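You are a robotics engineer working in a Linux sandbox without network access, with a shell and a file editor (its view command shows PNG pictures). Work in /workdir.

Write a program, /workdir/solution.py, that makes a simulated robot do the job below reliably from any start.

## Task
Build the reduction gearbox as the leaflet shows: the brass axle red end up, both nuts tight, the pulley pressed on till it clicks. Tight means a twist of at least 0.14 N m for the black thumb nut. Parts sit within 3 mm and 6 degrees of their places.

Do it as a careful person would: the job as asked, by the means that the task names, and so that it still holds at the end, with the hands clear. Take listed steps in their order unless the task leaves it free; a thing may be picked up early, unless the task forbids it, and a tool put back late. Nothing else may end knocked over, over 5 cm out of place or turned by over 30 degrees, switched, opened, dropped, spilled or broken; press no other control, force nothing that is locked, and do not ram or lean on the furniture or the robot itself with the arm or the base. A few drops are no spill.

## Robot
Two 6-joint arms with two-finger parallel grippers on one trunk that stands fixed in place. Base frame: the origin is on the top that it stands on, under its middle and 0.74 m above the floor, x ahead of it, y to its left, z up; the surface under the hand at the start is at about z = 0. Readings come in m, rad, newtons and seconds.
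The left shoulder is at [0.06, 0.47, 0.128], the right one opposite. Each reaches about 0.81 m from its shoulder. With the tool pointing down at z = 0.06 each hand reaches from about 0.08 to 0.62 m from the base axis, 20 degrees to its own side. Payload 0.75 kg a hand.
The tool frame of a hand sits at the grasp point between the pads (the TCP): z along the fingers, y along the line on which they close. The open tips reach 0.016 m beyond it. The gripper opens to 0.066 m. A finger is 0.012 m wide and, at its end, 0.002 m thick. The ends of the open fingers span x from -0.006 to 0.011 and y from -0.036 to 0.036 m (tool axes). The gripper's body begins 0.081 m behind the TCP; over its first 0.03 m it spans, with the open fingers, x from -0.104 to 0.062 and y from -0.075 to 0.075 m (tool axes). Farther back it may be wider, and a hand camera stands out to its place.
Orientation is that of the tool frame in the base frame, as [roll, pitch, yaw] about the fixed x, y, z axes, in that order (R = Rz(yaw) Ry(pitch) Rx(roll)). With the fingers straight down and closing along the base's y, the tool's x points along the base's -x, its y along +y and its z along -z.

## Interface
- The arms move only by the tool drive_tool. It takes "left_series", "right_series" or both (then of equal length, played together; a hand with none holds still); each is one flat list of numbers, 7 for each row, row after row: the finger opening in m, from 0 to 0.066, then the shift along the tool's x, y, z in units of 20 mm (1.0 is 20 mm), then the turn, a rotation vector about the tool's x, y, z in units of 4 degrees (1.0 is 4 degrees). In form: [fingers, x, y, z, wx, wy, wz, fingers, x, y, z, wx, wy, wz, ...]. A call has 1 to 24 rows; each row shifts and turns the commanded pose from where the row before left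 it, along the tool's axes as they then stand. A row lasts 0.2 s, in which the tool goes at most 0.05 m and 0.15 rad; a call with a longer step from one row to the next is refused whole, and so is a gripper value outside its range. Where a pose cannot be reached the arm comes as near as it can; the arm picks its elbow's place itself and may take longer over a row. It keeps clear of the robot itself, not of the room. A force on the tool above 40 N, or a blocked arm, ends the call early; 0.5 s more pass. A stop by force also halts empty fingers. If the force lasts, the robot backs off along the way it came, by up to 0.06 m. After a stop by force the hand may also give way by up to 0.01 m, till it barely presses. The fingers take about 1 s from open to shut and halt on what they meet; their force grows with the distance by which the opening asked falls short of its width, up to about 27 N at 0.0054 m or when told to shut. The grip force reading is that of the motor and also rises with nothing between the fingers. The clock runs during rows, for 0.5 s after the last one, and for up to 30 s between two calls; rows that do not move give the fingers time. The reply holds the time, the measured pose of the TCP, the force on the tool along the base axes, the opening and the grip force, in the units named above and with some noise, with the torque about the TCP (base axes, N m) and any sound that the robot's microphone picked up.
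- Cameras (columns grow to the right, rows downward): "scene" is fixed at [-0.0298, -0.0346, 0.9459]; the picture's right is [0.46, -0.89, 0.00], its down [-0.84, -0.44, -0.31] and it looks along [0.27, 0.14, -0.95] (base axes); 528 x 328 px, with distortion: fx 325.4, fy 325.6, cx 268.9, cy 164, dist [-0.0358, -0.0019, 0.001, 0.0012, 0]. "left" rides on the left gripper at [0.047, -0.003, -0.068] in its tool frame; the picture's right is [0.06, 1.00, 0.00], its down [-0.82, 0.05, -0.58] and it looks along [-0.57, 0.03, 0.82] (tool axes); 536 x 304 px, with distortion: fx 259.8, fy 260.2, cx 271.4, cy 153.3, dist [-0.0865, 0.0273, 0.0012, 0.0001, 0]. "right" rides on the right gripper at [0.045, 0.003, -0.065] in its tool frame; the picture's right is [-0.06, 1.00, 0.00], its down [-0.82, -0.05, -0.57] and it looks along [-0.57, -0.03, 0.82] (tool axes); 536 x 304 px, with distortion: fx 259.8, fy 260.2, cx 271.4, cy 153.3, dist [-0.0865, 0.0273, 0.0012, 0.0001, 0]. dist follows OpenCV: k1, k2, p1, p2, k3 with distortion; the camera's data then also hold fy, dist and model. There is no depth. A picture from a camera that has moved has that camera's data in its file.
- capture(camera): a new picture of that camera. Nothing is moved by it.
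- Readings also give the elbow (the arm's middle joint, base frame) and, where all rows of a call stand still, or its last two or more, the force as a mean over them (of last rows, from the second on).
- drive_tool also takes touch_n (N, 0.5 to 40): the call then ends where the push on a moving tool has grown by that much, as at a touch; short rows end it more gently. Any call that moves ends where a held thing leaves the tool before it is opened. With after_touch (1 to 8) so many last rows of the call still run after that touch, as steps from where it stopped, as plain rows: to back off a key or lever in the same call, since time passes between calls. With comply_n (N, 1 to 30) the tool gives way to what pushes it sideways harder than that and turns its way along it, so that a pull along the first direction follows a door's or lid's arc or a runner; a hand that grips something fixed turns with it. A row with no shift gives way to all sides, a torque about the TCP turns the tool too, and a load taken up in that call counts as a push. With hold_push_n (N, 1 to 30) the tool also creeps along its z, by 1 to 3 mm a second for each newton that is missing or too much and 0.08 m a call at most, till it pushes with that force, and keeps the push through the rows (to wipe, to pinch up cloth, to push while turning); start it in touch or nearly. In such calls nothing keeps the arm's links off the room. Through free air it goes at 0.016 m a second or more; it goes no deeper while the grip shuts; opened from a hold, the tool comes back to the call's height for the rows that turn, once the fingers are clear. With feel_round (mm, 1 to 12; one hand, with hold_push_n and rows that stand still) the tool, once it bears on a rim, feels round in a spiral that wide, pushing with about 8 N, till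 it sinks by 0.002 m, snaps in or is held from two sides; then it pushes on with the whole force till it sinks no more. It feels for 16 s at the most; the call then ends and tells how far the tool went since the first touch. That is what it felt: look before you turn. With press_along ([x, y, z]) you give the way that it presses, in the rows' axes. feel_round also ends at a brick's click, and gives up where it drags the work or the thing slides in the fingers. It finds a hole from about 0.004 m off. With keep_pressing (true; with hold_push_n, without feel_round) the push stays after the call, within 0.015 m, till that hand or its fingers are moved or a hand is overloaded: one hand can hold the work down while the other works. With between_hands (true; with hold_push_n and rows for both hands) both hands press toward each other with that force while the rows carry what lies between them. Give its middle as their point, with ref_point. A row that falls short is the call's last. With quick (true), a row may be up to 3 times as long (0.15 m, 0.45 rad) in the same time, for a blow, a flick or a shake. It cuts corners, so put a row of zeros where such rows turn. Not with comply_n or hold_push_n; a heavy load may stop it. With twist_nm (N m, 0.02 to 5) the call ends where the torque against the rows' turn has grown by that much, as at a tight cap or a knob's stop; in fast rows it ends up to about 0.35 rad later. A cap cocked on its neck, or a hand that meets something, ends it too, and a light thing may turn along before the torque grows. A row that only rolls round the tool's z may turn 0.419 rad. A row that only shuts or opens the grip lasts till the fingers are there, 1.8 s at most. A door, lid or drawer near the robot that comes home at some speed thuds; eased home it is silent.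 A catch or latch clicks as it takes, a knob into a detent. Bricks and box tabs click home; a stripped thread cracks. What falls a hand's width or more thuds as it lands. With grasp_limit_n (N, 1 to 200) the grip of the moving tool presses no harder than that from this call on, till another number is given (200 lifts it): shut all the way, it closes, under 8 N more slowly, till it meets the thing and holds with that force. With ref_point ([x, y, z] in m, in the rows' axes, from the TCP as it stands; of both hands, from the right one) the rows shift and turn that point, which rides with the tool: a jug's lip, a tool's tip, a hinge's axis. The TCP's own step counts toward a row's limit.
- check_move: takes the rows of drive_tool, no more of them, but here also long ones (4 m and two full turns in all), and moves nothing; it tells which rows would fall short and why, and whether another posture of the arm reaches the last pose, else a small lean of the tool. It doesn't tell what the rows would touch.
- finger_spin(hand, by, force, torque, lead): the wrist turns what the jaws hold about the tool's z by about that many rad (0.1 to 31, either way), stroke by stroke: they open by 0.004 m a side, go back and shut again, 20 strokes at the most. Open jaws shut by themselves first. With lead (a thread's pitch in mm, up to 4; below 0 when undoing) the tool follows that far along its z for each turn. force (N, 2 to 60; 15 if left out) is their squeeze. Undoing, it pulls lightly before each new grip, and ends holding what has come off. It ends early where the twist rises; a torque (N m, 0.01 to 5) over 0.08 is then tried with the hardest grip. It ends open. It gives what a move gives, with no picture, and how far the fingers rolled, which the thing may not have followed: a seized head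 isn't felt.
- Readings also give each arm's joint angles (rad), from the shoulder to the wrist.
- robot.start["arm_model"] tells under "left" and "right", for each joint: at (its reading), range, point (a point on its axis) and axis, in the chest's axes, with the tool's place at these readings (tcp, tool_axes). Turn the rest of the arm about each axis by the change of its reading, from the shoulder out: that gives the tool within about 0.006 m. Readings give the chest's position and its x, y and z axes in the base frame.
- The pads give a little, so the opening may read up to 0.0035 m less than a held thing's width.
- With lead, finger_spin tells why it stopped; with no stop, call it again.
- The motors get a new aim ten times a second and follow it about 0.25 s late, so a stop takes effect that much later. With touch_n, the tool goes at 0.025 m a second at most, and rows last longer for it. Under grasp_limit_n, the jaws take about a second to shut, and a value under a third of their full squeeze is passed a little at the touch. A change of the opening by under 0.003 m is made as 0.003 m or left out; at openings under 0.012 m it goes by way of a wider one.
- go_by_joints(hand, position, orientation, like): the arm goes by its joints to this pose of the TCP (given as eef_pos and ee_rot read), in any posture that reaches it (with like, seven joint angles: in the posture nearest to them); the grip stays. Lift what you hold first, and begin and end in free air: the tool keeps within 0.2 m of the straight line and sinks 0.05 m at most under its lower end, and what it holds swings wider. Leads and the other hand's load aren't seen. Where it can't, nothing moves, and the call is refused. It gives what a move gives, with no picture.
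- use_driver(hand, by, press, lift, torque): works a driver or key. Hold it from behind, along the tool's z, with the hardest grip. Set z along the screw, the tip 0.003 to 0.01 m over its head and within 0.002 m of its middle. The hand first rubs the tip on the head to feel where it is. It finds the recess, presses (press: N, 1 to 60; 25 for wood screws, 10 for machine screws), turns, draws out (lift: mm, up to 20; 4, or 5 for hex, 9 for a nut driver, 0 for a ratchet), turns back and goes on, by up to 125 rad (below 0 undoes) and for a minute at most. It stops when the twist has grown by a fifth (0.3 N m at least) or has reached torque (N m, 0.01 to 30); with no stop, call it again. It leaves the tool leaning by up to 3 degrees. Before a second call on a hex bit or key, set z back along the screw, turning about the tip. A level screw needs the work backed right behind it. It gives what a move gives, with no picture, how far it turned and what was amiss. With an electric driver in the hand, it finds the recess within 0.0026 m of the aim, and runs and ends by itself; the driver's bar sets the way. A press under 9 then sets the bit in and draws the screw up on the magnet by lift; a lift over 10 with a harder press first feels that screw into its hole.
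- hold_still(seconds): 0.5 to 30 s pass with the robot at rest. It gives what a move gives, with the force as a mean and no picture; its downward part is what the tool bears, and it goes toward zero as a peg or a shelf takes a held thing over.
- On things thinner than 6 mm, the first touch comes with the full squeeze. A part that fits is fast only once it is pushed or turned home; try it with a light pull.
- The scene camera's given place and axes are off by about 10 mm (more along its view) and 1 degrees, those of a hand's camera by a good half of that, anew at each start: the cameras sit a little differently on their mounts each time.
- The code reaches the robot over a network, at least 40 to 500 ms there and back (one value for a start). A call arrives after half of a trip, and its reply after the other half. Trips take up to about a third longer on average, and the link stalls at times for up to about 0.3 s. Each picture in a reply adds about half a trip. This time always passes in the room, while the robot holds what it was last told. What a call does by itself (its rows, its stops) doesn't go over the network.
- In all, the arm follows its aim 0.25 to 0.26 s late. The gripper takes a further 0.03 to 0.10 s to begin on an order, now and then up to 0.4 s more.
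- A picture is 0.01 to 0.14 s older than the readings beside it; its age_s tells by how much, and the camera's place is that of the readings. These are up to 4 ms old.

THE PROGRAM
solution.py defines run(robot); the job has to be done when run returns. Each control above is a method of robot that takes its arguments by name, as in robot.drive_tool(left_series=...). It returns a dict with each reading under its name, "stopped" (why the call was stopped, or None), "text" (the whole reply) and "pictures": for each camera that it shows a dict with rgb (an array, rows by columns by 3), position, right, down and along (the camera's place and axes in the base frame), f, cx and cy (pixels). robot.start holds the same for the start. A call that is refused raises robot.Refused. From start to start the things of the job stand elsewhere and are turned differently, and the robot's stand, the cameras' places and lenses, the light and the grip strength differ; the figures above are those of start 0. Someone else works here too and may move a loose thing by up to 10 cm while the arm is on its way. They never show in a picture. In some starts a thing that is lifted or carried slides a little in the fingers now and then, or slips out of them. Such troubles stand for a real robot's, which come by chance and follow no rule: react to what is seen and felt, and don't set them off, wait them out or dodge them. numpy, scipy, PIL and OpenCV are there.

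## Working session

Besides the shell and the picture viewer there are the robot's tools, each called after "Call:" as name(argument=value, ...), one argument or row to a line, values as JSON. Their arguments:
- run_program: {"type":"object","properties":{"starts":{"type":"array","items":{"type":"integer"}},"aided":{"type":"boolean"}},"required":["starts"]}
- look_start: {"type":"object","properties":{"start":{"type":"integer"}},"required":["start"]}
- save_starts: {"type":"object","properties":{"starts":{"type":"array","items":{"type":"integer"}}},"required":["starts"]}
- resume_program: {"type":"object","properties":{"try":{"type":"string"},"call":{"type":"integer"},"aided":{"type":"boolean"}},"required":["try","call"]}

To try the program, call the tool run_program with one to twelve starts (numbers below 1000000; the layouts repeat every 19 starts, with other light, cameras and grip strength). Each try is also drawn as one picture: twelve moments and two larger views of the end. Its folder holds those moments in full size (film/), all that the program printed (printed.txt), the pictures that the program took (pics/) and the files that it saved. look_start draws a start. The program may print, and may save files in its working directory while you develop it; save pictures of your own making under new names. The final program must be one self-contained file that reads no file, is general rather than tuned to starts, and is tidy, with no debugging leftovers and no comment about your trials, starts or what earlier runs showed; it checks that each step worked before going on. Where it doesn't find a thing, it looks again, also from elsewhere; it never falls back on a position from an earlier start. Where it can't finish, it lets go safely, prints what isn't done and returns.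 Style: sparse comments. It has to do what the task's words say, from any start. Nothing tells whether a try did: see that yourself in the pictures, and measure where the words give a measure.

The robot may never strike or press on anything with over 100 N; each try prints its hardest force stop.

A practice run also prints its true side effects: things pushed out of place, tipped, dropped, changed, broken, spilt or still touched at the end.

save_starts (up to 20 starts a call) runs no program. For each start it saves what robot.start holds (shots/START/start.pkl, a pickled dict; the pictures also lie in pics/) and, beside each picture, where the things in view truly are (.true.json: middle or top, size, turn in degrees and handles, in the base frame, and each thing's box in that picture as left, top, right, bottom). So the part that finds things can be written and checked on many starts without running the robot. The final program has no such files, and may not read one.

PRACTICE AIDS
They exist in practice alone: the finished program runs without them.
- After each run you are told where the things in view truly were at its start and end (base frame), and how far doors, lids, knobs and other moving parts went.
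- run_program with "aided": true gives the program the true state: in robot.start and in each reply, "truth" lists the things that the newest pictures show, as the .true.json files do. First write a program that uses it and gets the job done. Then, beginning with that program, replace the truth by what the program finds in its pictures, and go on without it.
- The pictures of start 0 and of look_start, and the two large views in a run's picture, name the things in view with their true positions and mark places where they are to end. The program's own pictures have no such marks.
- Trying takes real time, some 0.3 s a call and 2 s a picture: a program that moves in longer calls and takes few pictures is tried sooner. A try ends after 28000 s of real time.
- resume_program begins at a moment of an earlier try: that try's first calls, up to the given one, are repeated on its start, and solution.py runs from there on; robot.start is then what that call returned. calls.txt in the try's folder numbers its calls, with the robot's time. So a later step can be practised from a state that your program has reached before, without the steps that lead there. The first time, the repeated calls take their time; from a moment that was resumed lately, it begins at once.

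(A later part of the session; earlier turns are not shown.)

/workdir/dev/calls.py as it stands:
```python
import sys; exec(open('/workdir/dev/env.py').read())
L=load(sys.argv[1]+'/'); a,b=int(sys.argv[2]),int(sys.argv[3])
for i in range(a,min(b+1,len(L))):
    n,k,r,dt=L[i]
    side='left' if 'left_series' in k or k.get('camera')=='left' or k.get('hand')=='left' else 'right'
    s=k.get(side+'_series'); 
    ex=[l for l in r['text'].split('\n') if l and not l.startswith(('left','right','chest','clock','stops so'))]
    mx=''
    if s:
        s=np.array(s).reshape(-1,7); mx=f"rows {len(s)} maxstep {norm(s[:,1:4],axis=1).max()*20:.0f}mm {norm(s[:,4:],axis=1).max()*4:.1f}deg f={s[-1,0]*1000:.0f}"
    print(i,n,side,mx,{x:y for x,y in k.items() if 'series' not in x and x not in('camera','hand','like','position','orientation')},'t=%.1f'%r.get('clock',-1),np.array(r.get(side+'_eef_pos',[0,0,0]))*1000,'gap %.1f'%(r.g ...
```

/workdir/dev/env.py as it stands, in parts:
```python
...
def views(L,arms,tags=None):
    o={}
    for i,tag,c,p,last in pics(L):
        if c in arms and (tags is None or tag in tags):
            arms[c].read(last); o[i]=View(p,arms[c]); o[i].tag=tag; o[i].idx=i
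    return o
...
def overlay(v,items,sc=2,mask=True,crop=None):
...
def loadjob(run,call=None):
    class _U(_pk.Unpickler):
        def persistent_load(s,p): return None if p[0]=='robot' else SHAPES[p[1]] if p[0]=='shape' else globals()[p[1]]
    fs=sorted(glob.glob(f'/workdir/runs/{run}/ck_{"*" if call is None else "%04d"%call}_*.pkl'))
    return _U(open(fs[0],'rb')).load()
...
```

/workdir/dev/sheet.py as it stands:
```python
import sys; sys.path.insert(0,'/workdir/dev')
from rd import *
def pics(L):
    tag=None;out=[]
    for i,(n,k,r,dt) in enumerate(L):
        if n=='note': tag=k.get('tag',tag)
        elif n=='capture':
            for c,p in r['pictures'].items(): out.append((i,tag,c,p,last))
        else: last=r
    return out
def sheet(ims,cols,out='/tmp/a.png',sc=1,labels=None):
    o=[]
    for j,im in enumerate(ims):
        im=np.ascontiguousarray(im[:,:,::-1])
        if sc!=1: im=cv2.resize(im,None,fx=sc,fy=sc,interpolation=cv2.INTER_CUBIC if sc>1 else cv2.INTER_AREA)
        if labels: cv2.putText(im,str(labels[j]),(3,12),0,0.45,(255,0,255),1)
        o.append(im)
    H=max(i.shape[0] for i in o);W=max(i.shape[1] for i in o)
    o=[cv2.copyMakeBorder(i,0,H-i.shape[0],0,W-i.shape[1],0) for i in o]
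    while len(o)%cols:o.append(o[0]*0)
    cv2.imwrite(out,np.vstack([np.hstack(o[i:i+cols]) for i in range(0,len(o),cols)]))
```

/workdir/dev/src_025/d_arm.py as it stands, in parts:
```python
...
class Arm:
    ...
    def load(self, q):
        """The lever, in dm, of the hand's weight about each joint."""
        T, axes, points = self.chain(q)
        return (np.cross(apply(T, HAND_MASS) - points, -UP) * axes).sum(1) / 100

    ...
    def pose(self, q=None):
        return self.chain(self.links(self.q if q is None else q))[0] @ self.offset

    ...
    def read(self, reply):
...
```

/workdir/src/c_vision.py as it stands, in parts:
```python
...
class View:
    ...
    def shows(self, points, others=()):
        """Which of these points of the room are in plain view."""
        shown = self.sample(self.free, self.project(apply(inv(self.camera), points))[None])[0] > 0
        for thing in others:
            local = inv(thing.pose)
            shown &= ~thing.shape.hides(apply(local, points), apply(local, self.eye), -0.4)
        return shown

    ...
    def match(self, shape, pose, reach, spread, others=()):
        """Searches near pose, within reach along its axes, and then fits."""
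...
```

```bash
cd /workdir && sed -n 330,660p src/g_job.py; cat dev/log.py dev/env.py
```

```text
    def lay_down(self, step):
        """Sets the load on the table, where a hand can take it from to its place."""
        arm, part, best = self.arm, self.load, (np.inf, None, None)
        for spot in itertools.islice(self.free_spots(part), 25):
            cost, T = self.puts(part, self.hold, arm, spot, CRUISE)
            if cost < best[0]:
                cost += self.plan(part, spot, *self.goal(step))[0]
                best = min(best, (cost, T, spot), key=lambda option: option[0])
            if best[0] < 2:
                break
        _, T, spot = best
        if T is None:
            raise Trouble(f'there is no place to pass the {part.kind} on')
        self.travel(shift(0, 0, 12) @ T)
        self.see_load(arm.look())
        T = level(T @ self.hold, 0) @ inv(self.hold)
        arm.go(shift(0, 0, -2) @ T, 4, learn=False)
        part.pose = level(arm.pose() @ self.hold, 0)
        self.let_go(GRIPS[part.kind].width + SPARE, 40)

    def let_go(self, gap, rise):
        self.arm.fingers(gap)
        self.load = None
        self.move(shift(0, 0, rise) @ self.arm.pose(), 10)
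        self.arm.fingers(OPEN)

    # ------------------------------------------------------------ placing

    def see_bed(self, view, spread, reach):
        bed, others = self.bed, [self.load] if self.load else []
        fit = view.match(bed.shape, bed.pose, (reach, reach, 0), spread, others)
        trace('bed', fit.support, fit.seen, untwist(inv(bed.pose) @ fit.pose) * [1, 1, 1, 57, 57, 57], 'at', fit.pose[:3, 3], 'true', true_of('bed', fit.pose), view=view, fits=[(bed.shape, fit.pose, others)])  # dev
        if fit.support < 0.4:
            raise Trouble('the bed is not where it was')
        bed.pose = fit.pose
        return fit

    def watch_bed(self, step):
        """Makes sure where the bed is, by a look at the whole of it."""
        arm, bed = self.arm, self.bed
        for _ in range(3):
            bed.pose = level(bed.pose, 0)
            yaws = heading(bed.pose) + np.radians([90, 270, 60, 120, 240, 300, 0, 180])
            cost, T = min((self.lookout(arm, apply(bed.pose, [x, 0, 22]), 150, yaws, aheads=(-10,)) for x in (0, step.x)),
                          key=lambda option: option[0])
            if T is None:
                raise Trouble('the bed is out of reach')
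            self.travel(self.raised(T))
            view = arm.look()
            if self.load:
                self.see_load(view)
            try:
                if self.see_bed(view, self.doubt(view, bed.pose, 2), 7).support > 0.55:
                    bed.pose = level(bed.pose, 0)
                    return
            except Trouble:
                pass
            self.find(bed)
        raise Trouble('the bed is not seen well')

    def over(self, step, z, T, aside=(0, 0)):
        """The tool's pose, turned about like T, that holds the load upright over its place."""
        goal = self.bed.pose @ shift(step.x + aside[0], aside[1], z)
        if self.load.shape.round:
            goal = goal @ flat(0, 0, heading(inv(goal) @ T @ self.hold))
        return goal @ inv(self.hold)

    def foot(self, step):
        """Where the load's foot is, from its place on the bed's underside."""
        return (inv(self.bed.pose) @ self.arm.pose() @ self.hold)[:3, 3] - [step.x, 0, 0]

    def approach(self, step, T):
        spread = None
        for above in (45, 14, 5):
            goal = self.over(step, step.mouth + above, T)
            self.travel(goal) if spread is None else self.move(goal, 12)
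            view = self.arm.look()
            self.see_load(view)
            if spread is None:
                spread = self.see_bed(view, self.doubt(view, self.bed.pose, 2) * [0.25], 3).spread
            else:
                spread = self.see_bed(view, spread + own_axes(self.arm.wobble(view.q), self.bed.pose) * 0.3, 1.5).spread

    def enter(self, step, T):
        """Tries the likeliest spots one after the other, till the load sinks into the mouth."""
        arm, spots = self.arm, grid(*[np.arange(-3, 3.1, 0.25)] * 2)
        gaps = norm(spots[:, None] - spots, axis=2)
        belief = (1 + (spots ** 2).sum(1) / 1.5) ** -2.5
        rim, depth = step.mouth, 1.2 if step.kind == 'thumb nut' else 2.5
        for _ in range(9):
            aside = spots[((gaps < 0.9) @ belief).argmax()]
            for _ in range(3):
                self.move(self.over(step, step.mouth + 3, T, aside), 4)
                trace('hover', aside, self.foot(step) - [0, 0, step.mouth])  # dev
                if norm(self.foot(step)[:2] - aside) < 0.6:
                    break
            for z in step.mouth - np.array([0, 2.5, 5]):
                arm.go(self.over(step, z, T, aside), 4, learn=False)
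                foot = self.foot(step)
                trace('  down', z - step.mouth, foot - [0, 0, step.mouth], arm.force, sounds(arm))  # dev
                if z == step.mouth:
                    touched = foot[:2]
                if foot[2] > z + 2.3 and foot[2] > rim - depth:
                    break
            if foot[2] <= rim - depth:
                return (aside + foot[:2]) / 2
            rim = np.clip(foot[2], rim, step.mouth + 1.2)
            belief *= 1 - 0.85 * np.exp(-(norm(spots - touched, axis=1) / 0.9) ** 4)
            self.see_load(arm.look())
        raise Trouble(f'the {step.kind} did not go in')

    def lower(self, step, T, aside):
        """Leads the load down, and wiggles it where it catches. Gives how far it stays above its seat."""
        arm, end, wiggles = self.arm, step.low - 2, 0
        turn = 0.1 if self.load.shape.round else 0.015
        z = self.foot(step)[2]
        while z > end:
            z = max(end, z - 5)
            arm.go(self.over(step, z, T, aside), 4, learn=False)
            foot = self.foot(step)
            trace('lower', z - step.seat, foot - [0, 0, step.seat], arm.force, sounds(arm))  # dev
            if foot[2] > z + 3 and arm.force[2] > 4 and foot[2] > step.low + 2.5:
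                if wiggles == 4:
                    break
                wiggles += 1
                self.see_load(arm.look())
                size = 0.8 + 0.5 * wiggles
                wiggle = [(0, 0, turn), (size, 0, -turn), (0, size, 0), (-size, 0, turn), (0, -size, -turn), (0, 0, 0)]
                arm.press(self.over(step, self.foot(step)[2], T, aside), self.hold[:3, 3], 2 + wiggles, np.repeat(wiggle, 2, 0))
                z = self.foot(step)[2]
                trace('wiggled', self.foot(step) - [0, 0, step.seat], arm.force, sounds(arm))  # dev
        view = arm.look()
        self.see_load(view)
        self.see_bed(view, own_axes(arm.wobble(view.q), self.bed.pose) + spread_of(1, 1, 0.1, 0.1, 0.1, 0.5), 1.5)
        foot = self.foot(step)
        trace('lowered', foot - [0, 0, step.seat])  # dev
        if norm(foot[:2]) > 4 or foot[2] > step.low + 5 and 'axle' not in step.kind and step.kind != 'motor':
            raise Trouble(f'the {step.kind} did not go down')
        return foot[2] - step.seat

    def push(self, step, T):
        """Pushes a part home from above, with the fingertips."""
        arm, top = self.arm, step.seat + SHAPES[step.kind].height
        point = np.array([4, 0, TIP - 0.5])

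        def at(z):
            return frame(T[:3, :3], apply(self.bed.pose, [step.x, 0, z]) - T[:3, :3] @ point)

        arm.fingers(0 if step.kind == 'motor' or 'axle' in step.kind else 9)
        self.move(at(top + 14), 10)
        for force in (5, 5, 5, 8, 8, 12, 12, 18, 18):
            z = apply(inv(self.bed.pose) @ arm.pose(), point)[2]
            arm.press(at(max(top, z - 2)), point, force)
            tip = apply(inv(self.bed.pose) @ arm.pose(), point) - [step.x, 0, top]
            trace('push', force, tip, arm.force, sounds(arm))  # dev
            if tip[2] < 1.5 and arm.force[2] > 4:
                break
        self.move(at(top + 50), 10)
        arm.fingers(OPEN)

    def inspect(self, step):
        """How far above its seat the part of a step is seen, or None."""
        view, shape = self.arm.look(), SHAPES[step.kind]
        bed, self.bed.shape = self.bed.shape, self.bed.shape.carrying(shape, step.x, step.seat)
        try:
            self.see_bed(view, self.doubt(view, self.bed.pose, 2), 3)
        except Trouble:
            pass
        self.bed.shape = bed
        pose = self.bed.pose @ shift(step.x, 0, step.seat)
        fit = view.match(shape, pose @ shift(0, 0, 2), (0.5, 0.5, 6), spread_of(0.5, 0.5, 5, 1, 1, 5), [self.bed])
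        trace('inspect', step.kind, fit.support, fit.seen, (inv(pose) @ fit.pose)[:3, 3], 'true', true_of(step.kind, pose), view=view, fits=[(shape, fit.pose, [self.bed])])  # dev
        sample('placed', view, step.kind, pose, [])  # dev

    # ------------------------------------------------------------ nuts and pulley

    def roll_span(self, T):
        """The widest span of the last joint over which the hand stays clear."""
        arm, q = self.arm, self.arm.joints(T)

        def free(angle):
            return self.room.risk(arm, arm.pose(np.r_[q[:5], angle]), 34, [self.load]) < 10

        spans = [list(angles) for clear, angles in itertools.groupby(np.arange(-2.9, 2.95, 0.1), free) if clear]
        span = max(spans, key=len, default=[q[5]])
        return span[0], span[-1]

    def start_thread(self, step, T, sweep):
        """Turns the nut on the stud's tip, and tries with a light pull whether the thread has taken it."""
        arm, z = self.arm, self.foot(step)[2]
        aside = self.foot(step)[:2] / 2
        turns = [flat(0, 0, -angle) @ T for angle in np.linspace(0, sweep, int(sweep / 0.12) + 2)]
        arm.track([arm.joints(self.over(step, z - 1.5, turned, aside)) for turned in turns], learn=False)
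        trace('turned', self.foot(step), arm.force)  # dev
        for rise in (2, 4):
            arm.go(self.over(step, z + rise, turns[-1], aside), 4, learn=False)
            trace('pull', self.foot(step), arm.force)  # dev
        taken = self.foot(step)[2] < z + 1.5 and arm.force[2] < -3
        if not taken:
            raise Trouble('the thread did not take the nut')
        arm.go(self.over(step, z, turns[-1], aside), 4, learn=False)

    def screw_down(self, step, nut, span, turned):
        """Runs the nut down its stud stroke by stroke with a light grip, and tightens it with a hard one."""
        arm, (low, high) = self.arm, span
        seated, firm, torque = False, 0, TIGHT
        nut.pose = self.bed.pose @ shift(step.x, 0, step.seat + THREAD)
        for _ in range(45):
            arm.fingers(32)
            arm.roll(low - arm.q[5])
            view = arm.look()
            nut.pose[2, 3] = self.bed.pose[2, 3] + step.seat + max(0, THREAD - turned / (2 * pi))
            fit = view.match(nut.shape, nut.pose, (3, 3, 0), spread_of(2, 2, 1, 0.5, 0.5, 5))
            trace('nut', turned, fit.support, (inv(view.tool) @ fit.pose)[:3, 3], fit.pose[:3, 3] - nut.pose[:3, 3], 'true', true_of('thumb nut', fit.pose), view=view, fits=[(nut.shape, fit.pose, [])])  # dev
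            if fit.support < 0.4:
                raise Trouble('the nut is not on its stud')
            nut.pose = level(fit.pose, nut.pose[2, 3])
            T = frame(tool_down(attitude(arm.pose())[0]), nut.pose[:3, 3] + (3.5 + TIP) * UP)
            if norm(T[:3, 3] - arm.pose()[:3, 3]) > 1.3:
                self.settle(T, 1.3)
            arm.fingers(0, grasp_limit_n=200 if seated else 9)
            before = arm.q[5]
            if seated:
                seated = not arm.roll(0.42, 0.025, twist_nm=torque)
                firm += seated
                torque -= 0 if seated else 0.02 * (torque > 0.19)
            else:
                seated = not arm.roll(high - low, twist_nm=0.08) or turned > (THREAD + 1) * 2 * pi
            turned += arm.q[5] - before
            trace('stroke', arm.q[5] - before, seated, firm, arm.gap, arm.force, sounds(arm))  # dev
            if firm == 2:
                return
        raise Trouble('the nut did not get tight')

    def press_on(self, step, T):
        """Presses the held pulley harder and harder, till it clicks."""
        arm = self.arm
        for force in (4, 4, 4, 8, 12, 16, 20, 24, 28, 31, 34):
            if self.clicked():
                return
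            arm.press(self.over(step, max(step.seat, self.foot(step)[2] - 1), T, self.foot(step)[:2] / 2), self.hold[:3, 3], force)
            trace('press', force, self.foot(step), arm.force, sounds(arm))  # dev

    def clicked(self):
        return 'snap' in self.arm.heard or 'click' in self.arm.heard

    # ------------------------------------------------------------ the steps

    def mount(self, step, T):
        arm, part, width = self.arm, self.load, GRIPS[step.kind].width
        if step.kind == 'thumb nut':
            span = self.roll_span(T)
            T = arm.pose(np.r_[arm.joints(T)[:5], span[0]])
            trace('span', span)  # dev
        self.approach(step, T)
        arm.heard = ''
        aside, short = self.enter(step, T), 0
        if step.kind == 'thumb nut':
            sweep = min(2.5, span[1] - span[0])
            self.start_thread(step, T, sweep)
            self.load = None
            self.screw_down(step, part, span, sweep)
        elif step.kind == 'pulley':
            self.press_on(step, T)
            if not self.clicked():
                raise Trouble('the pulley did not click')
        else:
            short = self.lower(step, T, aside)
        self.let_go(width + 9, step.mouth - step.seat + 35)
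        if short > 2:
            self.push(step, T)
        self.inspect(step)
        self.room.things.remove(part)
        self.bed.shape = self.bed.shape.carrying(part.shape, step.x, step.seat)

    def recover(self):
        """Brings the hand up into free air; a part that it does not hold is to be looked for."""
        arm, part = self.arm, self.load
        if part and not self.holds():
            part.pose, part.lost = level(arm.pose() @ self.hold, 0), True
            self.load = None
        if not self.load:
            arm.fingers(min(OPEN, max(arm.gap + 8, 14)))
        arm.go(self.raised(shift(0, 0, 10) @ arm.pose()), 10)
        if not self.load:
            arm.fingers(OPEN)

    def do(self, step):
        for _ in range(7):
            checkpoint(self, 'step')  # dev
            try:
                if not self.load:
                    self.fetch(step)
                cost, T = self.puts(self.load, self.hold, self.arm, *self.goal(step))
                if cost < AWKWARD or 'axle' in step.kind:
                    self.watch_bed(step)
                    cost, T = self.puts(self.load, self.hold, self.arm, *self.goal(step))
                if cost < AWKWARD + 4 or 'axle' in step.kind and T is not None:
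                    return self.mount(step, T)
                self.lay_down(step)
            except Trouble as trouble:
                print(f'{step.kind}: {trouble}; trying again')
                trace('TROUBLE', trouble, sounds(self.arm))  # dev
                self.recover()
        raise Trouble(f'the {step.kind} could not be fitted')

    def build(self):
        for step in STEPS[self.done:]:
            self.do(step)
            self.done += 1
        self.park()


AWKWARD = 8.
THREAD = 6.
TIGHT = 0.23


def run(robot):
    job = Job(robot)
    job.survey()
    job.build()

import pickle as _pk, time as _tm, os as _os
np.set_printoptions(suppress=True,linewidth=250,precision=1)
_LOG=[None,0]
def sounds(arm):
    return [l for l in arm.reply['text'].split('\n') if l and not l.startswith(('left','right','chest','clock','stops so'))] or ''
def trace(*a,view=None,fits=()):
    tag=f'[{_LOG[0].n}]' if _LOG[0] else ''
    print(tag,*[f'{x:.2f}' if isinstance(x,(float,np.floating)) else x for x in a],flush=True)
    if view is not None and _LOG[0]:
        im=cv2.resize(view.rgb,None,fx=2,fy=2,interpolation=cv2.INTER_CUBIC) if getattr(view,'im',None) is None else view.im
        for shape,pose,others in fits:
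            e=view.outline(shape,pose,others)[0]
            for u in view.project(apply(inv(view.camera)@pose,e[:,:3])): cv2.circle(im,(int((u[0]+.5)*2),int((u[1]+.5)*2)),1,(255,0,255),-1)
        view.im=im; cv2.imwrite(f'v{_LOG[0].n:04d}.jpg',im[:,:,::-1])
class Logged:
    def __init__(self, robot):
        self._r=robot; self.start=robot.start; self.Refused=robot.Refused; self.last_truth=[]
        self._f=open('log.pkl','wb'); self.n=0; self.t0=_tm.time(); _LOG[0]=self
        self._put('start',{},robot.start,0)
    def _put(self,name,k,r,dt):
        q=dict(r)
        if q.get('pictures'):
            self.last_truth=q.get('truth') or []
            q['pictures']={c:dict(p,rgb=None,png=cv2.imencode('.png',p['rgb'])[1].tobytes()) for c,p in q['pictures'].items()}
        _pk.dump((name,k,q,dt),self._f); self._f.flush()
    def __getattr__(self,name):
        def call(**k):
            if _tm.time()-self.t0>LIMIT: raise SystemExit('dev time limit')
            t=_tm.time(); r=getattr(self._r,name)(**k); self.n+=1
            self._put(name,k,r,_tm.time()-t); return r
        return call

_NAMES={'gearbox bed':'bed','pinion motor':'motor','short steel axle':'steel axle','long output axle':'brass axle','white nylon gear':'white gear','yellow nylon gear':'yellow gear','green nylon gear':'green gear','black thumb nut':'thumb nut','output pulley':'pulley'}
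def true_of(kind,pose):
    c=[t for t in _LOG[0].last_truth if _NAMES.get(t['name'],t['name'])==kind]
    if not c: return None
    t=min(c,key=lambda t:norm(np.array(t['centre'][:2])*1000-pose[:2,3]))
    return f"{[round(1000*v) for v in t['centre'][:2]]} foot {t['foot_top_z'][0]*1000:.0f} tilt {t['tilt']}"
class _P(_pk.Pickler):
    def persistent_id(s,o):
        if isinstance(o,Logged): return ('robot',)
        if isinstance(o,type) and globals().get(o.__name__) is o and o.__module__==__name__: return ('cls',o.__name__)
        if isinstance(o,Shape):
            for k,v in SHAPES.items():
                if v is o: return ('shape',k)
            for k,v in globals().items():
                if v is o: return ('cls',k)
class _U(_pk.Unpickler):
    def persistent_load(s,p): return _LOG[0] if p[0]=='robot' else SHAPES[p[1]] if p[0]=='shape' else globals()[p[1]]
def sample(tag,view,kind,pose,others):
    with open('samples.pkl','ab') as f: _pk.dump((_LOG[0].n,tag,kind,pose,[(t.kind,t.pose) for t in others]),f)
def checkpoint(job,tag,**k):
    job.ck=dict(k,tag=tag)
    with open(f'ck_{_LOG[0].n:04d}_{tag}.pkl','wb') as f: _P(f).dump(job)
LIMIT,RESUME=3600,None
def run(robot):
    robot=Logged(robot)
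    if RESUME:
        import glob
        robot.n=RESUME[1]
        job=_U(open(sorted(glob.glob(f'/workdir/runs/{RESUME[0]}/ck_{RESUME[1]:04d}_*.pkl'))[-1],'rb')).load()
    else:
        job=Job(robot); job.survey()
    try: main(job)
    except Trouble as e: trace('GAVE UP',e)
    finally: print('.'*1500)
def main(job):
    job.build(); trace('ALL DONE', job.arm.reply['clock'], _tm.time()-_LOG[0].t0)
import sys,glob,os; sys.path.insert(0,'/workdir/dev')
from sheet import *
for _f in sorted(glob.glob('/workdir/src/*.py')): exec(compile(open(_f).read(),_f,'exec'))
np.set_printoptions(suppress=True,linewidth=200,precision=2)
class FakeRobot:
    def __init__(s,st): s.start=st
def setup(L):
    R=FakeRobot(L[0][2]); arms={s:Arm(R,s) for s in('left','right')}
    for s,a in arms.items():
        a.mount=View(R.start['pictures'][s],a).fit_mount()[0]
    return R,arms
def views(L,arms,tags=None):
    o={}
    for i,tag,c,p,last in pics(L):
        if c in arms and (tags is None or tag in tags):
            arms[c].read(last); o[i]=View(p,arms[c]); o[i].tag=tag; o[i].idx=i
    return o
NAMES={'gearbox bed':'bed','pinion motor':'motor','short steel axle':'steel axle','long output axle':'brass axle','white nylon gear':'white gear','yellow nylon gear':'yellow gear','green nylon gear':'green gear','black thumb nut':'thumb nut','output pulley':'pulley'}
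def truth(L):
    o=[]
    for e in L:
        for t in e[2].get('truth') or []:
            k=NAMES.get(t['name'],t['name'])
            if k in SHAPES and not any(u.kind==k and norm(u.pose[:2,3]-np.array(t['centre'][:2])*1000)<5 for u in o):
                o.append(Thing(k,flat(t['centre'][0]*1000,t['centre'][1]*1000,radians(t['yaw']),t['foot_top_z'][0]*1000)))
    b=[u for u in o if u.kind=='brass axle']
    if b: o.append(Thing('rack',flat(b[0].pose[0,3],b[0].pose[1,3]+38,-pi/2)))
    return o
def overlay(v,items,sc=2,mask=True,crop=None):
    im=cv2.resize(v.rgb,None,fx=sc,fy=sc,interpolation=cv2.INTER_CUBIC)
    if mask:
        for c in cv2.findContours(v.free.copy(),cv2.RETR_LIST,cv2.CHAIN_APPROX_NONE)[0]: cv2.polylines(im,[((c+.5)*sc).astype(np.int32)],True,(0,255,0),1)
    for shape,pose,others in items:
        e=v.outline(shape,pose,others)[0]
        for u in v.project(apply(inv(v.camera)@pose,e[:,:3])): cv2.circle(im,(int((u[0]+.5)*sc),int((u[1]+.5)*sc)),1,(255,0,255),-1)
    if crop is not None:
        u=(v.project(apply(inv(v.camera),crop[0]))*sc).astype(int);w=crop[1]
        im=cv2.copyMakeBorder(im,w,w,w,w,0);u=u.clip(0,np.array(im.shape[1::-1])-2*w);im=im[u[1]:u[1]+2*w,u[0]:u[0]+2*w]
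    return im
def sight_truth(V,T,reach,minsup=0.55,kinds=None):
    S=[]
    for v in V.values():
        v.prepare()
        for t in T:
            if t.kind in('steel axle','brass axle') or (kinds and t.kind not in kinds): continue
            d=norm(t.pose[:3,3]-v.eye);oth=[u for u in T if u is not t and norm(u.pose[:3,3]-t.pose[:3,3])<150]
            if d>420 or v.outline(t.shape,t.pose,oth)[1]<(0.9 if t.shape.round else 0.45): continue
            p=t.pose
            if reach>8: p=v.search(t.shape,p,(reach,reach,0),2,oth,np.radians([-4,0,4]))
            turns=np.arange(6)/6*2*pi/t.shape.teeth[0] if t.shape.teeth else (0,)
            p=v.search(t.shape,p,(4,4,0),0.6,oth,turns)
            A=adjoint(inv(p)@v.camera)
            sp=A@(spread_of(8,8,8,3,3,3) if reach>8 else spread_of(1.5,1.5,1.5,.4,.4,.4))@A.T+spread_of(3,3,.1,.1,.1,3)
            f=v.fit(t.shape,p,sp,oth,reaches=(8,6,4,3,2,1.5) if reach>8 else (3,2,1.5))
            if f.support>minsup: S.append((v,t,f))
    return S
def calib_truth(run,tags=None):
    L=load(run);R,arms=setup(L);V=views(L,arms,tags);T=truth(L)
    for t in T: t.true=t.pose.copy()
    S=sight_truth(V,T,36,0.6,('bed','bridge plate'));calibrate(S)
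    S=sight_truth(V,T,12,0.55);calibrate(S)
    S=sight_truth(V,T,4,0.45);w=calibrate(S)
    for v in V.values(): v.prepare();v.wob=w.get(v,np.zeros(6))
    return L,arms,V,T,S
def cached(r):
    import pickle
    c,T=pickle.load(open('/workdir/dev/cal.pkl','rb'))[r];L=load(r);R=FakeRobot(L[0][2]);arms={s:Arm(R,s) for s in c}
    for s,a in arms.items(): a.errors,a.offset,a.mount=c[s]
    return L,arms,views(L,arms),[Thing(*t) for t in T]
def trace(*a,**k): pass
def checkpoint(*a,**k): pass
def sample(*a): pass
def true_of(*a): pass
def sounds(*a): pass
import pickle as _pk
def loadjob(run,call=None):
    class _U(_pk.Unpickler):
        def persistent_load(s,p): return None if p[0]=='robot' else SHAPES[p[1]] if p[0]=='shape' else globals()[p[1]]
    fs=sorted(glob.glob(f'/workdir/runs/{run}/ck_{"*" if call is None else "%04d"%call}_*.pkl'))
    return _U(open(fs[0],'rb')).load()
def jobviews(run):
    job=loadjob(run);L=load(run.rstrip('/')+'/');return job,L,views(L,{a.side:a for a in job.arms})
def tr(L,i,kind):
    return [(np.array(t['centre'])*1000,t['foot_top_z'][0]*1000,t['tilt']) for t in L[i][2].get('truth') or [] if NAMES.get(t['name'],t['name'])==kind]
```

```bash
cd /workdir && ls shots | head -30 | tr '\n' ' '; python - <<'E'
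import json,glob
for s in (0,3,7,11):
    fs=glob.glob(f'shots/{s}/pics/*scene.true.json')
    if not fs: print('none',s); continue
    d=json.load(open(fs[0]))
    d=d if isinstance(d,list) else d.get('things',d)
    print('--',s)
    for t in d:
        print('  ',t['name'],[round(v*1000) for v in t['centre']],[round(v*1000) for v in t.get('size',[])])
E
grep -h "sees" runs/025_start*/printed.txt | python -c "
import sys,re,collections,numpy as np
d=collections.defaultdict(list)
for l in sys.stdin:
    m=re.match(r'\[\d+\] sees (.*?) (\d\.\d\d) (\d\.\d\d)',l)
    if m: d[m[1]].append(float(m[2]))
for k,v in d.items(): print(k,len(v),np.sort(v)[:8],np.median(v))
"; python dev/calls.py 025_start0 143 152; python dev/calls.py 025_start9 292 301
```

```text
0 1 10 11 12 13 14 15 16 17 18 2 3 4 5 6 7 8 9 -- 0
   gearbox bed [193, -76, 41] [196, 64, 81]
   pinion motor [263, 371, 18] [24, 24, 36]
   short collar [479, 175, 5] [13, 13, 9]
   white nylon gear [307, -212, 8] [42, 42, 16]
   yellow nylon gear [489, -7, 8] [47, 47, 16]
   green nylon gear [268, 138, 7] [52, 52, 14]
   bridge plate [415, 0, 15] [192, 24, 6]
   black thumb nut [488, -68, 6] [22, 22, 12]
   black thumb nut [263, 63, 6] [22, 22, 12]
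   output pulley [235, -200, 7] [34, 34, 14]
   leaflet [634, 30, 133] [420, 193, 265]
   brass thumb nut [410, -334, 8] [22, 22, 16]
   long battery cell [227, -365, 12] [65, 18, 18]
   brass thumb nut [410, -390, 8] [22, 22, 16]
-- 3
   gearbox bed [175, 11, 41] [196, 64, 81]
   pinion motor [266, 392, 18] [24, 24, 36]
   short collar [473, -29, 5] [13, 13, 9]
   white nylon gear [285, -165, 8] [42, 42, 16]
   yellow nylon gear [459, 149, 8] [47, 47, 16]
   green nylon gear [318, 211, 7] [52, 52, 14]
   bridge plate [415, 0, 15] [192, 24, 6]
   black thumb nut [313, -34, 6] [22, 22, 12]
   black thumb nut [246, 146, 6] [22, 22, 12]
   output pulley [354, -226, 7] [34, 34, 14]
   drive wheel [365, -460, 30] [54, 54, 16]
   brass thumb nut [410, -390, 8] [22, 22, 16]
   tall spacer [345, -385, 14] [14, 14, 28]
   robot chassis [310, -610, 42] [92, 164, 54]
   brass thumb nut [410, -334, 8] [22, 22, 16]
   tall spacer [345, -335, 14] [14, 14, 28]
-- 7
   gearbox bed [295, 30, 41] [196, 64, 81]
   pinion motor [365, 80, 18] [24, 24, 36]
   short collar [353, -36, 5] [13, 13, 9]
   white nylon gear [200, -13, 8] [42, 42, 16]
   yellow nylon gear [289, 201, 8] [47, 47, 16]
   green nylon gear [308, 302, 7] [52, 52, 14]
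   bridge plate [415, 0, 15] [192, 24, 6]
   black thumb nut [191, 84, 6] [22, 22, 12]
   black thumb nut [285, -231, 6] [22, 22, 12]
   output pulley [281, -134, 7] [34, 34, 14]
   leaflet [615, 25, 133] [420, 193, 265]
   tall spacer [345, -335, 14] [14, 14, 28]
   brass thumb nut [410, -334, 8] [22, 22, 16]
   long battery cell [273, -365, 12] [65, 18, 18]
   long battery cell [227, -365, 12] [65, 18, 18]
   tall spacer [345, -385, 14] [14, 14, 28]
-- 11
   gearbox bed [296, 124, 41] [196, 64, 81]
   pinion motor [294, -152, 18] [24, 24, 36]
   long output axle [230, 247, 37] [6, 6, 66]
   short collar [285, -35, 5] [13, 13, 9]
   long collar [135, 18, 9] [13, 13, 18]
   white nylon gear [148, -124, 8] [42, 42, 16]
   yellow nylon gear [482, -56, 8] [47, 47, 16]
   green nylon gear [319, 328, 7] [52, 52, 14]
   bridge plate [415, 0, 15] [192, 24, 6]
   black thumb nut [267, -255, 6] [22, 22, 12]
   black thumb nut [461, -133, 6] [22, 22, 12]
   output pulley [336, -223, 7] [34, 34, 14]
   drive wheel [365, -460, 30] [54, 54, 16]
   brass thumb nut [410, -390, 8] [22, 22, 16]
   tall spacer [345, -385, 14] [14, 14, 28]
   brass thumb nut [410, -334, 8] [22, 22, 16]
motor 50 [0.03 0.46 0.57 0.58 0.58 0.58 0.59 0.61] 0.695
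steel axle 80 [0.52 0.54 0.56 0.58 0.59 0.62 0.62 0.64] 0.79
brass axle 36 [0.7  0.71 0.71 0.73 0.75 0.75 0.75 0.75] 0.81
long collar 32 [0.66 0.67 0.73 0.73 0.75 0.75 0.76 0.77] 0.835
short collar 34 [0.   0.79 0.8  0.81 0.84 0.84 0.85 0.85] 0.905
white gear 36 [0.39 0.4  0.43 0.44 0.45 0.46 0.51 0.52] 0.96
yellow gear 28 [0.42 0.43 0.52 0.64 0.73 0.93 0.94 0.94] 0.955
green gear 30 [0.06 0.45 0.51 0.59 0.65 0.67 0.68 0.69] 0.84
bridge plate 32 [0.85 0.85 0.85 0.86 0.86 0.87 0.87 0.88] 0.91
thumb nut 36 [0.63 0.63 0.69 0.7  0.7  0.71 0.74 0.75] 0.8
pulley 4 [0.84 0.87 0.89 0.92] 0.88
143 drive_tool left rows 7 maxstep 11mm 0.5deg f=18 {} t=257.7 [232.3 323.7  53.6] gap 17.7 gf 0.0 [-1.0, -0.5, 0.3] None []
144 capture left  {} t=-1.0 [0 0 0] gap 0.0 gf None None None 
145 drive_tool left rows 3 maxstep 7mm 0.4deg f=18 {} t=259.4 [233.1 323.1  48.8] gap 17.7 gf 0.1 [0.3, 0.3, 0.5] None []
146 capture left  {} t=-1.0 [0 0 0] gap 0.0 gf None None None 
147 drive_tool left rows 1 maxstep 0mm 0.0deg f=0 {'grasp_limit_n': 200} t=261.0 [233.8 322.4  49. ] gap 4.7 gf 27.5 [0.6, -0.8, 0.5] None []
148 drive_tool left rows 7 maxstep 10mm 0.7deg f=0 {} t=263.1 [233.2 324.   77.1] gap 4.7 gf 26.8 [-1.0, 0.2, -1.0] None []
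149 capture left  {} t=-1.0 [0 0 0] gap 0.0 gf None None None 
150 drive_tool left rows 8 maxstep 18mm 0.5deg f=0 {} t=265.8 [233.7 326.5 156.2] gap 4.7 gf 26.8 [-0.6, -0.1, -0.5] None []
151 drive_tool left rows 16 maxstep 34mm 7.5deg f=0 {} t=269.6 [196.1 -47.9 169.6] gap 0.0 gf 20.9 [-0.6, -1.4, 0.0] stopped in row 13 (left hand): the held thing left the tool; the commanded pose is now the measured one ['heard: thud', 'stopped in row 13 (left hand): the held thing left the tool; the commanded pose is now the measured one']
152 drive_tool left rows 1 maxstep 0mm 0.0deg f=14 {} t=270.7 [196.1 -47.9 169.6] gap 14.0 gf 0.0 [1.3, -0.2, 0.6] None []
292 drive_tool left rows 8 maxstep 13mm 0.7deg f=18 {} t=468.5 [231.2 291.3  53.4] gap 18.0 gf 0.1 [-0.3, 0.3, 0.0] None []
293 capture left  {} t=-1.0 [0 0 0] gap 0.0 gf None None None 
294 drive_tool left rows 3 maxstep 9mm 0.6deg f=18 {} t=470.1 [231.4 291.3  47.7] gap 18.0 gf 0.1 [-1.3, 0.8, 0.8] None []
295 capture left  {} t=-1.0 [0 0 0] gap 0.0 gf None None None 
296 drive_tool left rows 1 maxstep 0mm 0.0deg f=0 {'grasp_limit_n': 200} t=471.4 [231.5 291.3  47.8] gap 4.8 gf 29.0 [-0.5, 0.2, -0.1] None []
297 drive_tool left rows 7 maxstep 11mm 0.5deg f=0 {} t=473.5 [233.4 291.1  78.8] gap 4.8 gf 28.6 [1.2, 0.1, 0.0] None []
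298 capture left  {} t=-1.0 [0 0 0] gap 0.0 gf None None None 
299 drive_tool left rows 7 maxstep 24mm 0.7deg f=0 {} t=475.9 [234.1 291.7 154.2] gap 4.8 gf 29.1 [1.3, -1.0, -0.1] None []
300 drive_tool left rows 24 maxstep 11mm 5.7deg f=0 {} t=477.8 [224.5 240.1 158.5] gap 0.0 gf 21.9 [-0.8, 1.6, -1.8] stopped in row 6 (left hand): the held thing left the tool; the commanded pose is now the measured one ['heard: thud', 'stopped in row 6 (left hand): the held thing left the tool; the commanded pose is now the measured one']
301 drive_tool left rows 1 maxstep 0mm 0.0deg f=14 {} t=478.9 [224.9 239.6 158.5] gap 14.0 gf 0.1 [1.2, -1.0, 0.7] None []
```

```bash
cd /workdir && df -h . | tail -1; grep -h " held " runs/025_start*/printed.txt | awk '{printf "%d %s\n", $3+0.5, $4}' | sort -n | python -c "
import sys,collections,numpy as np
d=collections.defaultdict(list)
for l in sys.stdin:
    g,s=l.split(); d[g].append(float(s))
for k,v in d.items(): print(k,len(v),np.sort(v)[:10],np.median(v))
"; grep -n "sees bridge" runs/025_start12/printed.txt | cut -c1-60; cat dev/vs.py
```

```text
/dev/vda        252G  3.0G   79G   4% /
356:[460] sees bridge plate 0.96 0.75 [-0.6 -0.1  1.2 -0.  -
358:[463] sees bridge plate 0.91 0.76 [-0.1  0.4  1.6 -0.   
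360:[465] sees bridge plate 0.93 0.78 [-0.1  0.1  1.6  0.2  
362:[467] sees bridge plate 0.91 0.77 [ 0.1 -0.   1.5  0.2  
import sys,cv2,numpy as np,glob
run=f'/workdir/runs/{sys.argv[1]}'
args=[a for a in sys.argv[2:] if not a.startswith('-')]
full='-f' in sys.argv; gain=1.6 if '-b' in sys.argv else 1
ims=[]
for a in args:
    im=cv2.imread(f'{run}/v{int(a):04d}.jpg'); im=cv2.resize(im,None,fx=.65,fy=.65,interpolation=cv2.INTER_AREA) if full else im[:460,300:800]
    im=np.ascontiguousarray(np.clip(im*float(gain),0,255).astype(np.uint8)); cv2.putText(im,a,(3,14),0,.5,(0,255,255),1); ims.append(im)
n=2 if full else 3
n=min(n,len(ims))
while len(ims)%n: ims.append(ims[0]*0)
cv2.imwrite('/tmp/a.png',np.vstack([np.hstack(ims[i:i+n]) for i in range(0,len(ims),n)]))Traceback (most recent call last):
  File "<string>", line 5, in <module>
    g,s=l.split(); d[g].append(float(s))
                               ~~~~~^^^
ValueError: could not convert string to float: 'part'
```

```bash
cd /workdir && grep -h "\] held " runs/025_start*/printed.txt | awk '{printf "%d %s\n", $3+0.5, $4}' | sort -n | python -c "
import sys,collections,numpy as np
d=collections.defaultdict(list)
for l in sys.stdin:
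    g,s=l.split(); d[g].append(float(s))
for k,v in d.items(): print(k,len(v),np.sort(v)[:10],np.median(v))
"; ls runs/025_start12/ | grep -E "^v00|^v01[0-2]" | head -3; python - <<'E'
exec(open('/workdir/dev/env.py').read())
L=load('025_start12/')
job=loadjob('025_start12')
V=views(L,{a.side:a for a in job.arms})
b=[t for t in job.room.things if t.kind=='bridge plate'][0]
ims=[]
for i,v in V.items():
    if i>110: break
    d=norm(v.eye-b.pose[:3,3]); 
    if d<300 and v.shows(b.pose[None,:3,3])[0]:
        el=np.degrees(np.arcsin((v.eye[2]-12)/d)); ims.append((el,i,overlay(v,[],2,False,(b.pose[:3,3],250))))
ims.sort(key=lambda t:t[0]); print([(round(e),i) for e,i,_ in ims])
cv2.imwrite('/tmp/a.png',np.hstack([m for _,_,m in ims[:3]])[:,:,::-1])
E
```

```text
4 6 [0.68 0.79 0.8  0.83 0.84 0.86] 0.815
5 260 [0.53 0.56 0.56 0.57 0.59 0.6  0.6  0.6  0.6  0.6 ] 0.76
12 121 [0.4  0.47 0.54 0.54 0.56 0.57 0.58 0.59 0.61 0.61] 0.8
14 70 [0.68 0.69 0.7  0.72 0.72 0.73 0.73 0.74 0.75 0.76] 0.84
15 62 [0.73 0.73 0.74 0.74 0.75 0.77 0.77 0.78 0.78 0.78] 0.855
20 33 [0.67 0.68 0.71 0.72 0.73 0.76 0.76 0.76 0.76 0.76] 0.8
21 51 [0.7  0.74 0.75 0.75 0.76 0.77 0.77 0.77 0.77 0.77] 0.83
22 18 [0.47 0.56 0.6  0.64 0.69 0.74 0.75 0.76 0.76 0.77] 0.765
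23 152 [0.58 0.59 0.64 0.64 0.64 0.65 0.7  0.71 0.71 0.72] 0.83
33 5 [0.85 0.88 0.91 0.91 0.96] 0.91
v0075.jpg
v0078.jpg
v0080.jpg
[(63, 45), (72, 47)]
```

View /tmp/a.png

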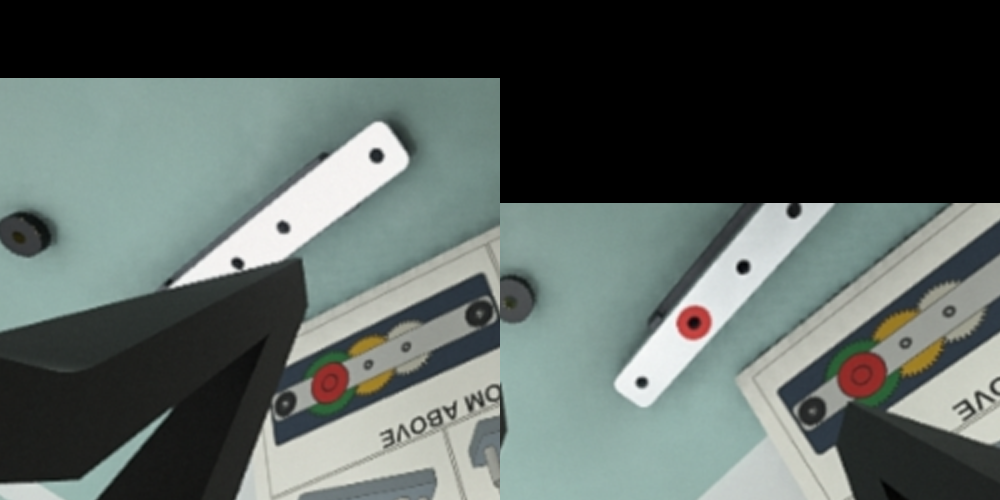

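```bash
cd /workdir && ls runs/025_start12/ runs/025_start12/film | tail -32 | tr '\n' ' '
```

```text
v0632.jpg v0638.jpg v0643.jpg v0650.jpg v0656.jpg v0664.jpg v0672.jpg v0681.jpg v0684.jpg v0687.jpg v0689.jpg v0691.jpg v0694.jpg v0698.jpg v0700.jpg v0702.jpg v0704.jpg v0719.jpg  runs/025_start12/film: 00_0s.png 01_45s.png 02_98s.png 03_148s.png 04_208s.png 05_293s.png 06_362s.png 07_497s.png 08_686s.png 09_889s.png 10_989s.png 11_1102s.png 
```

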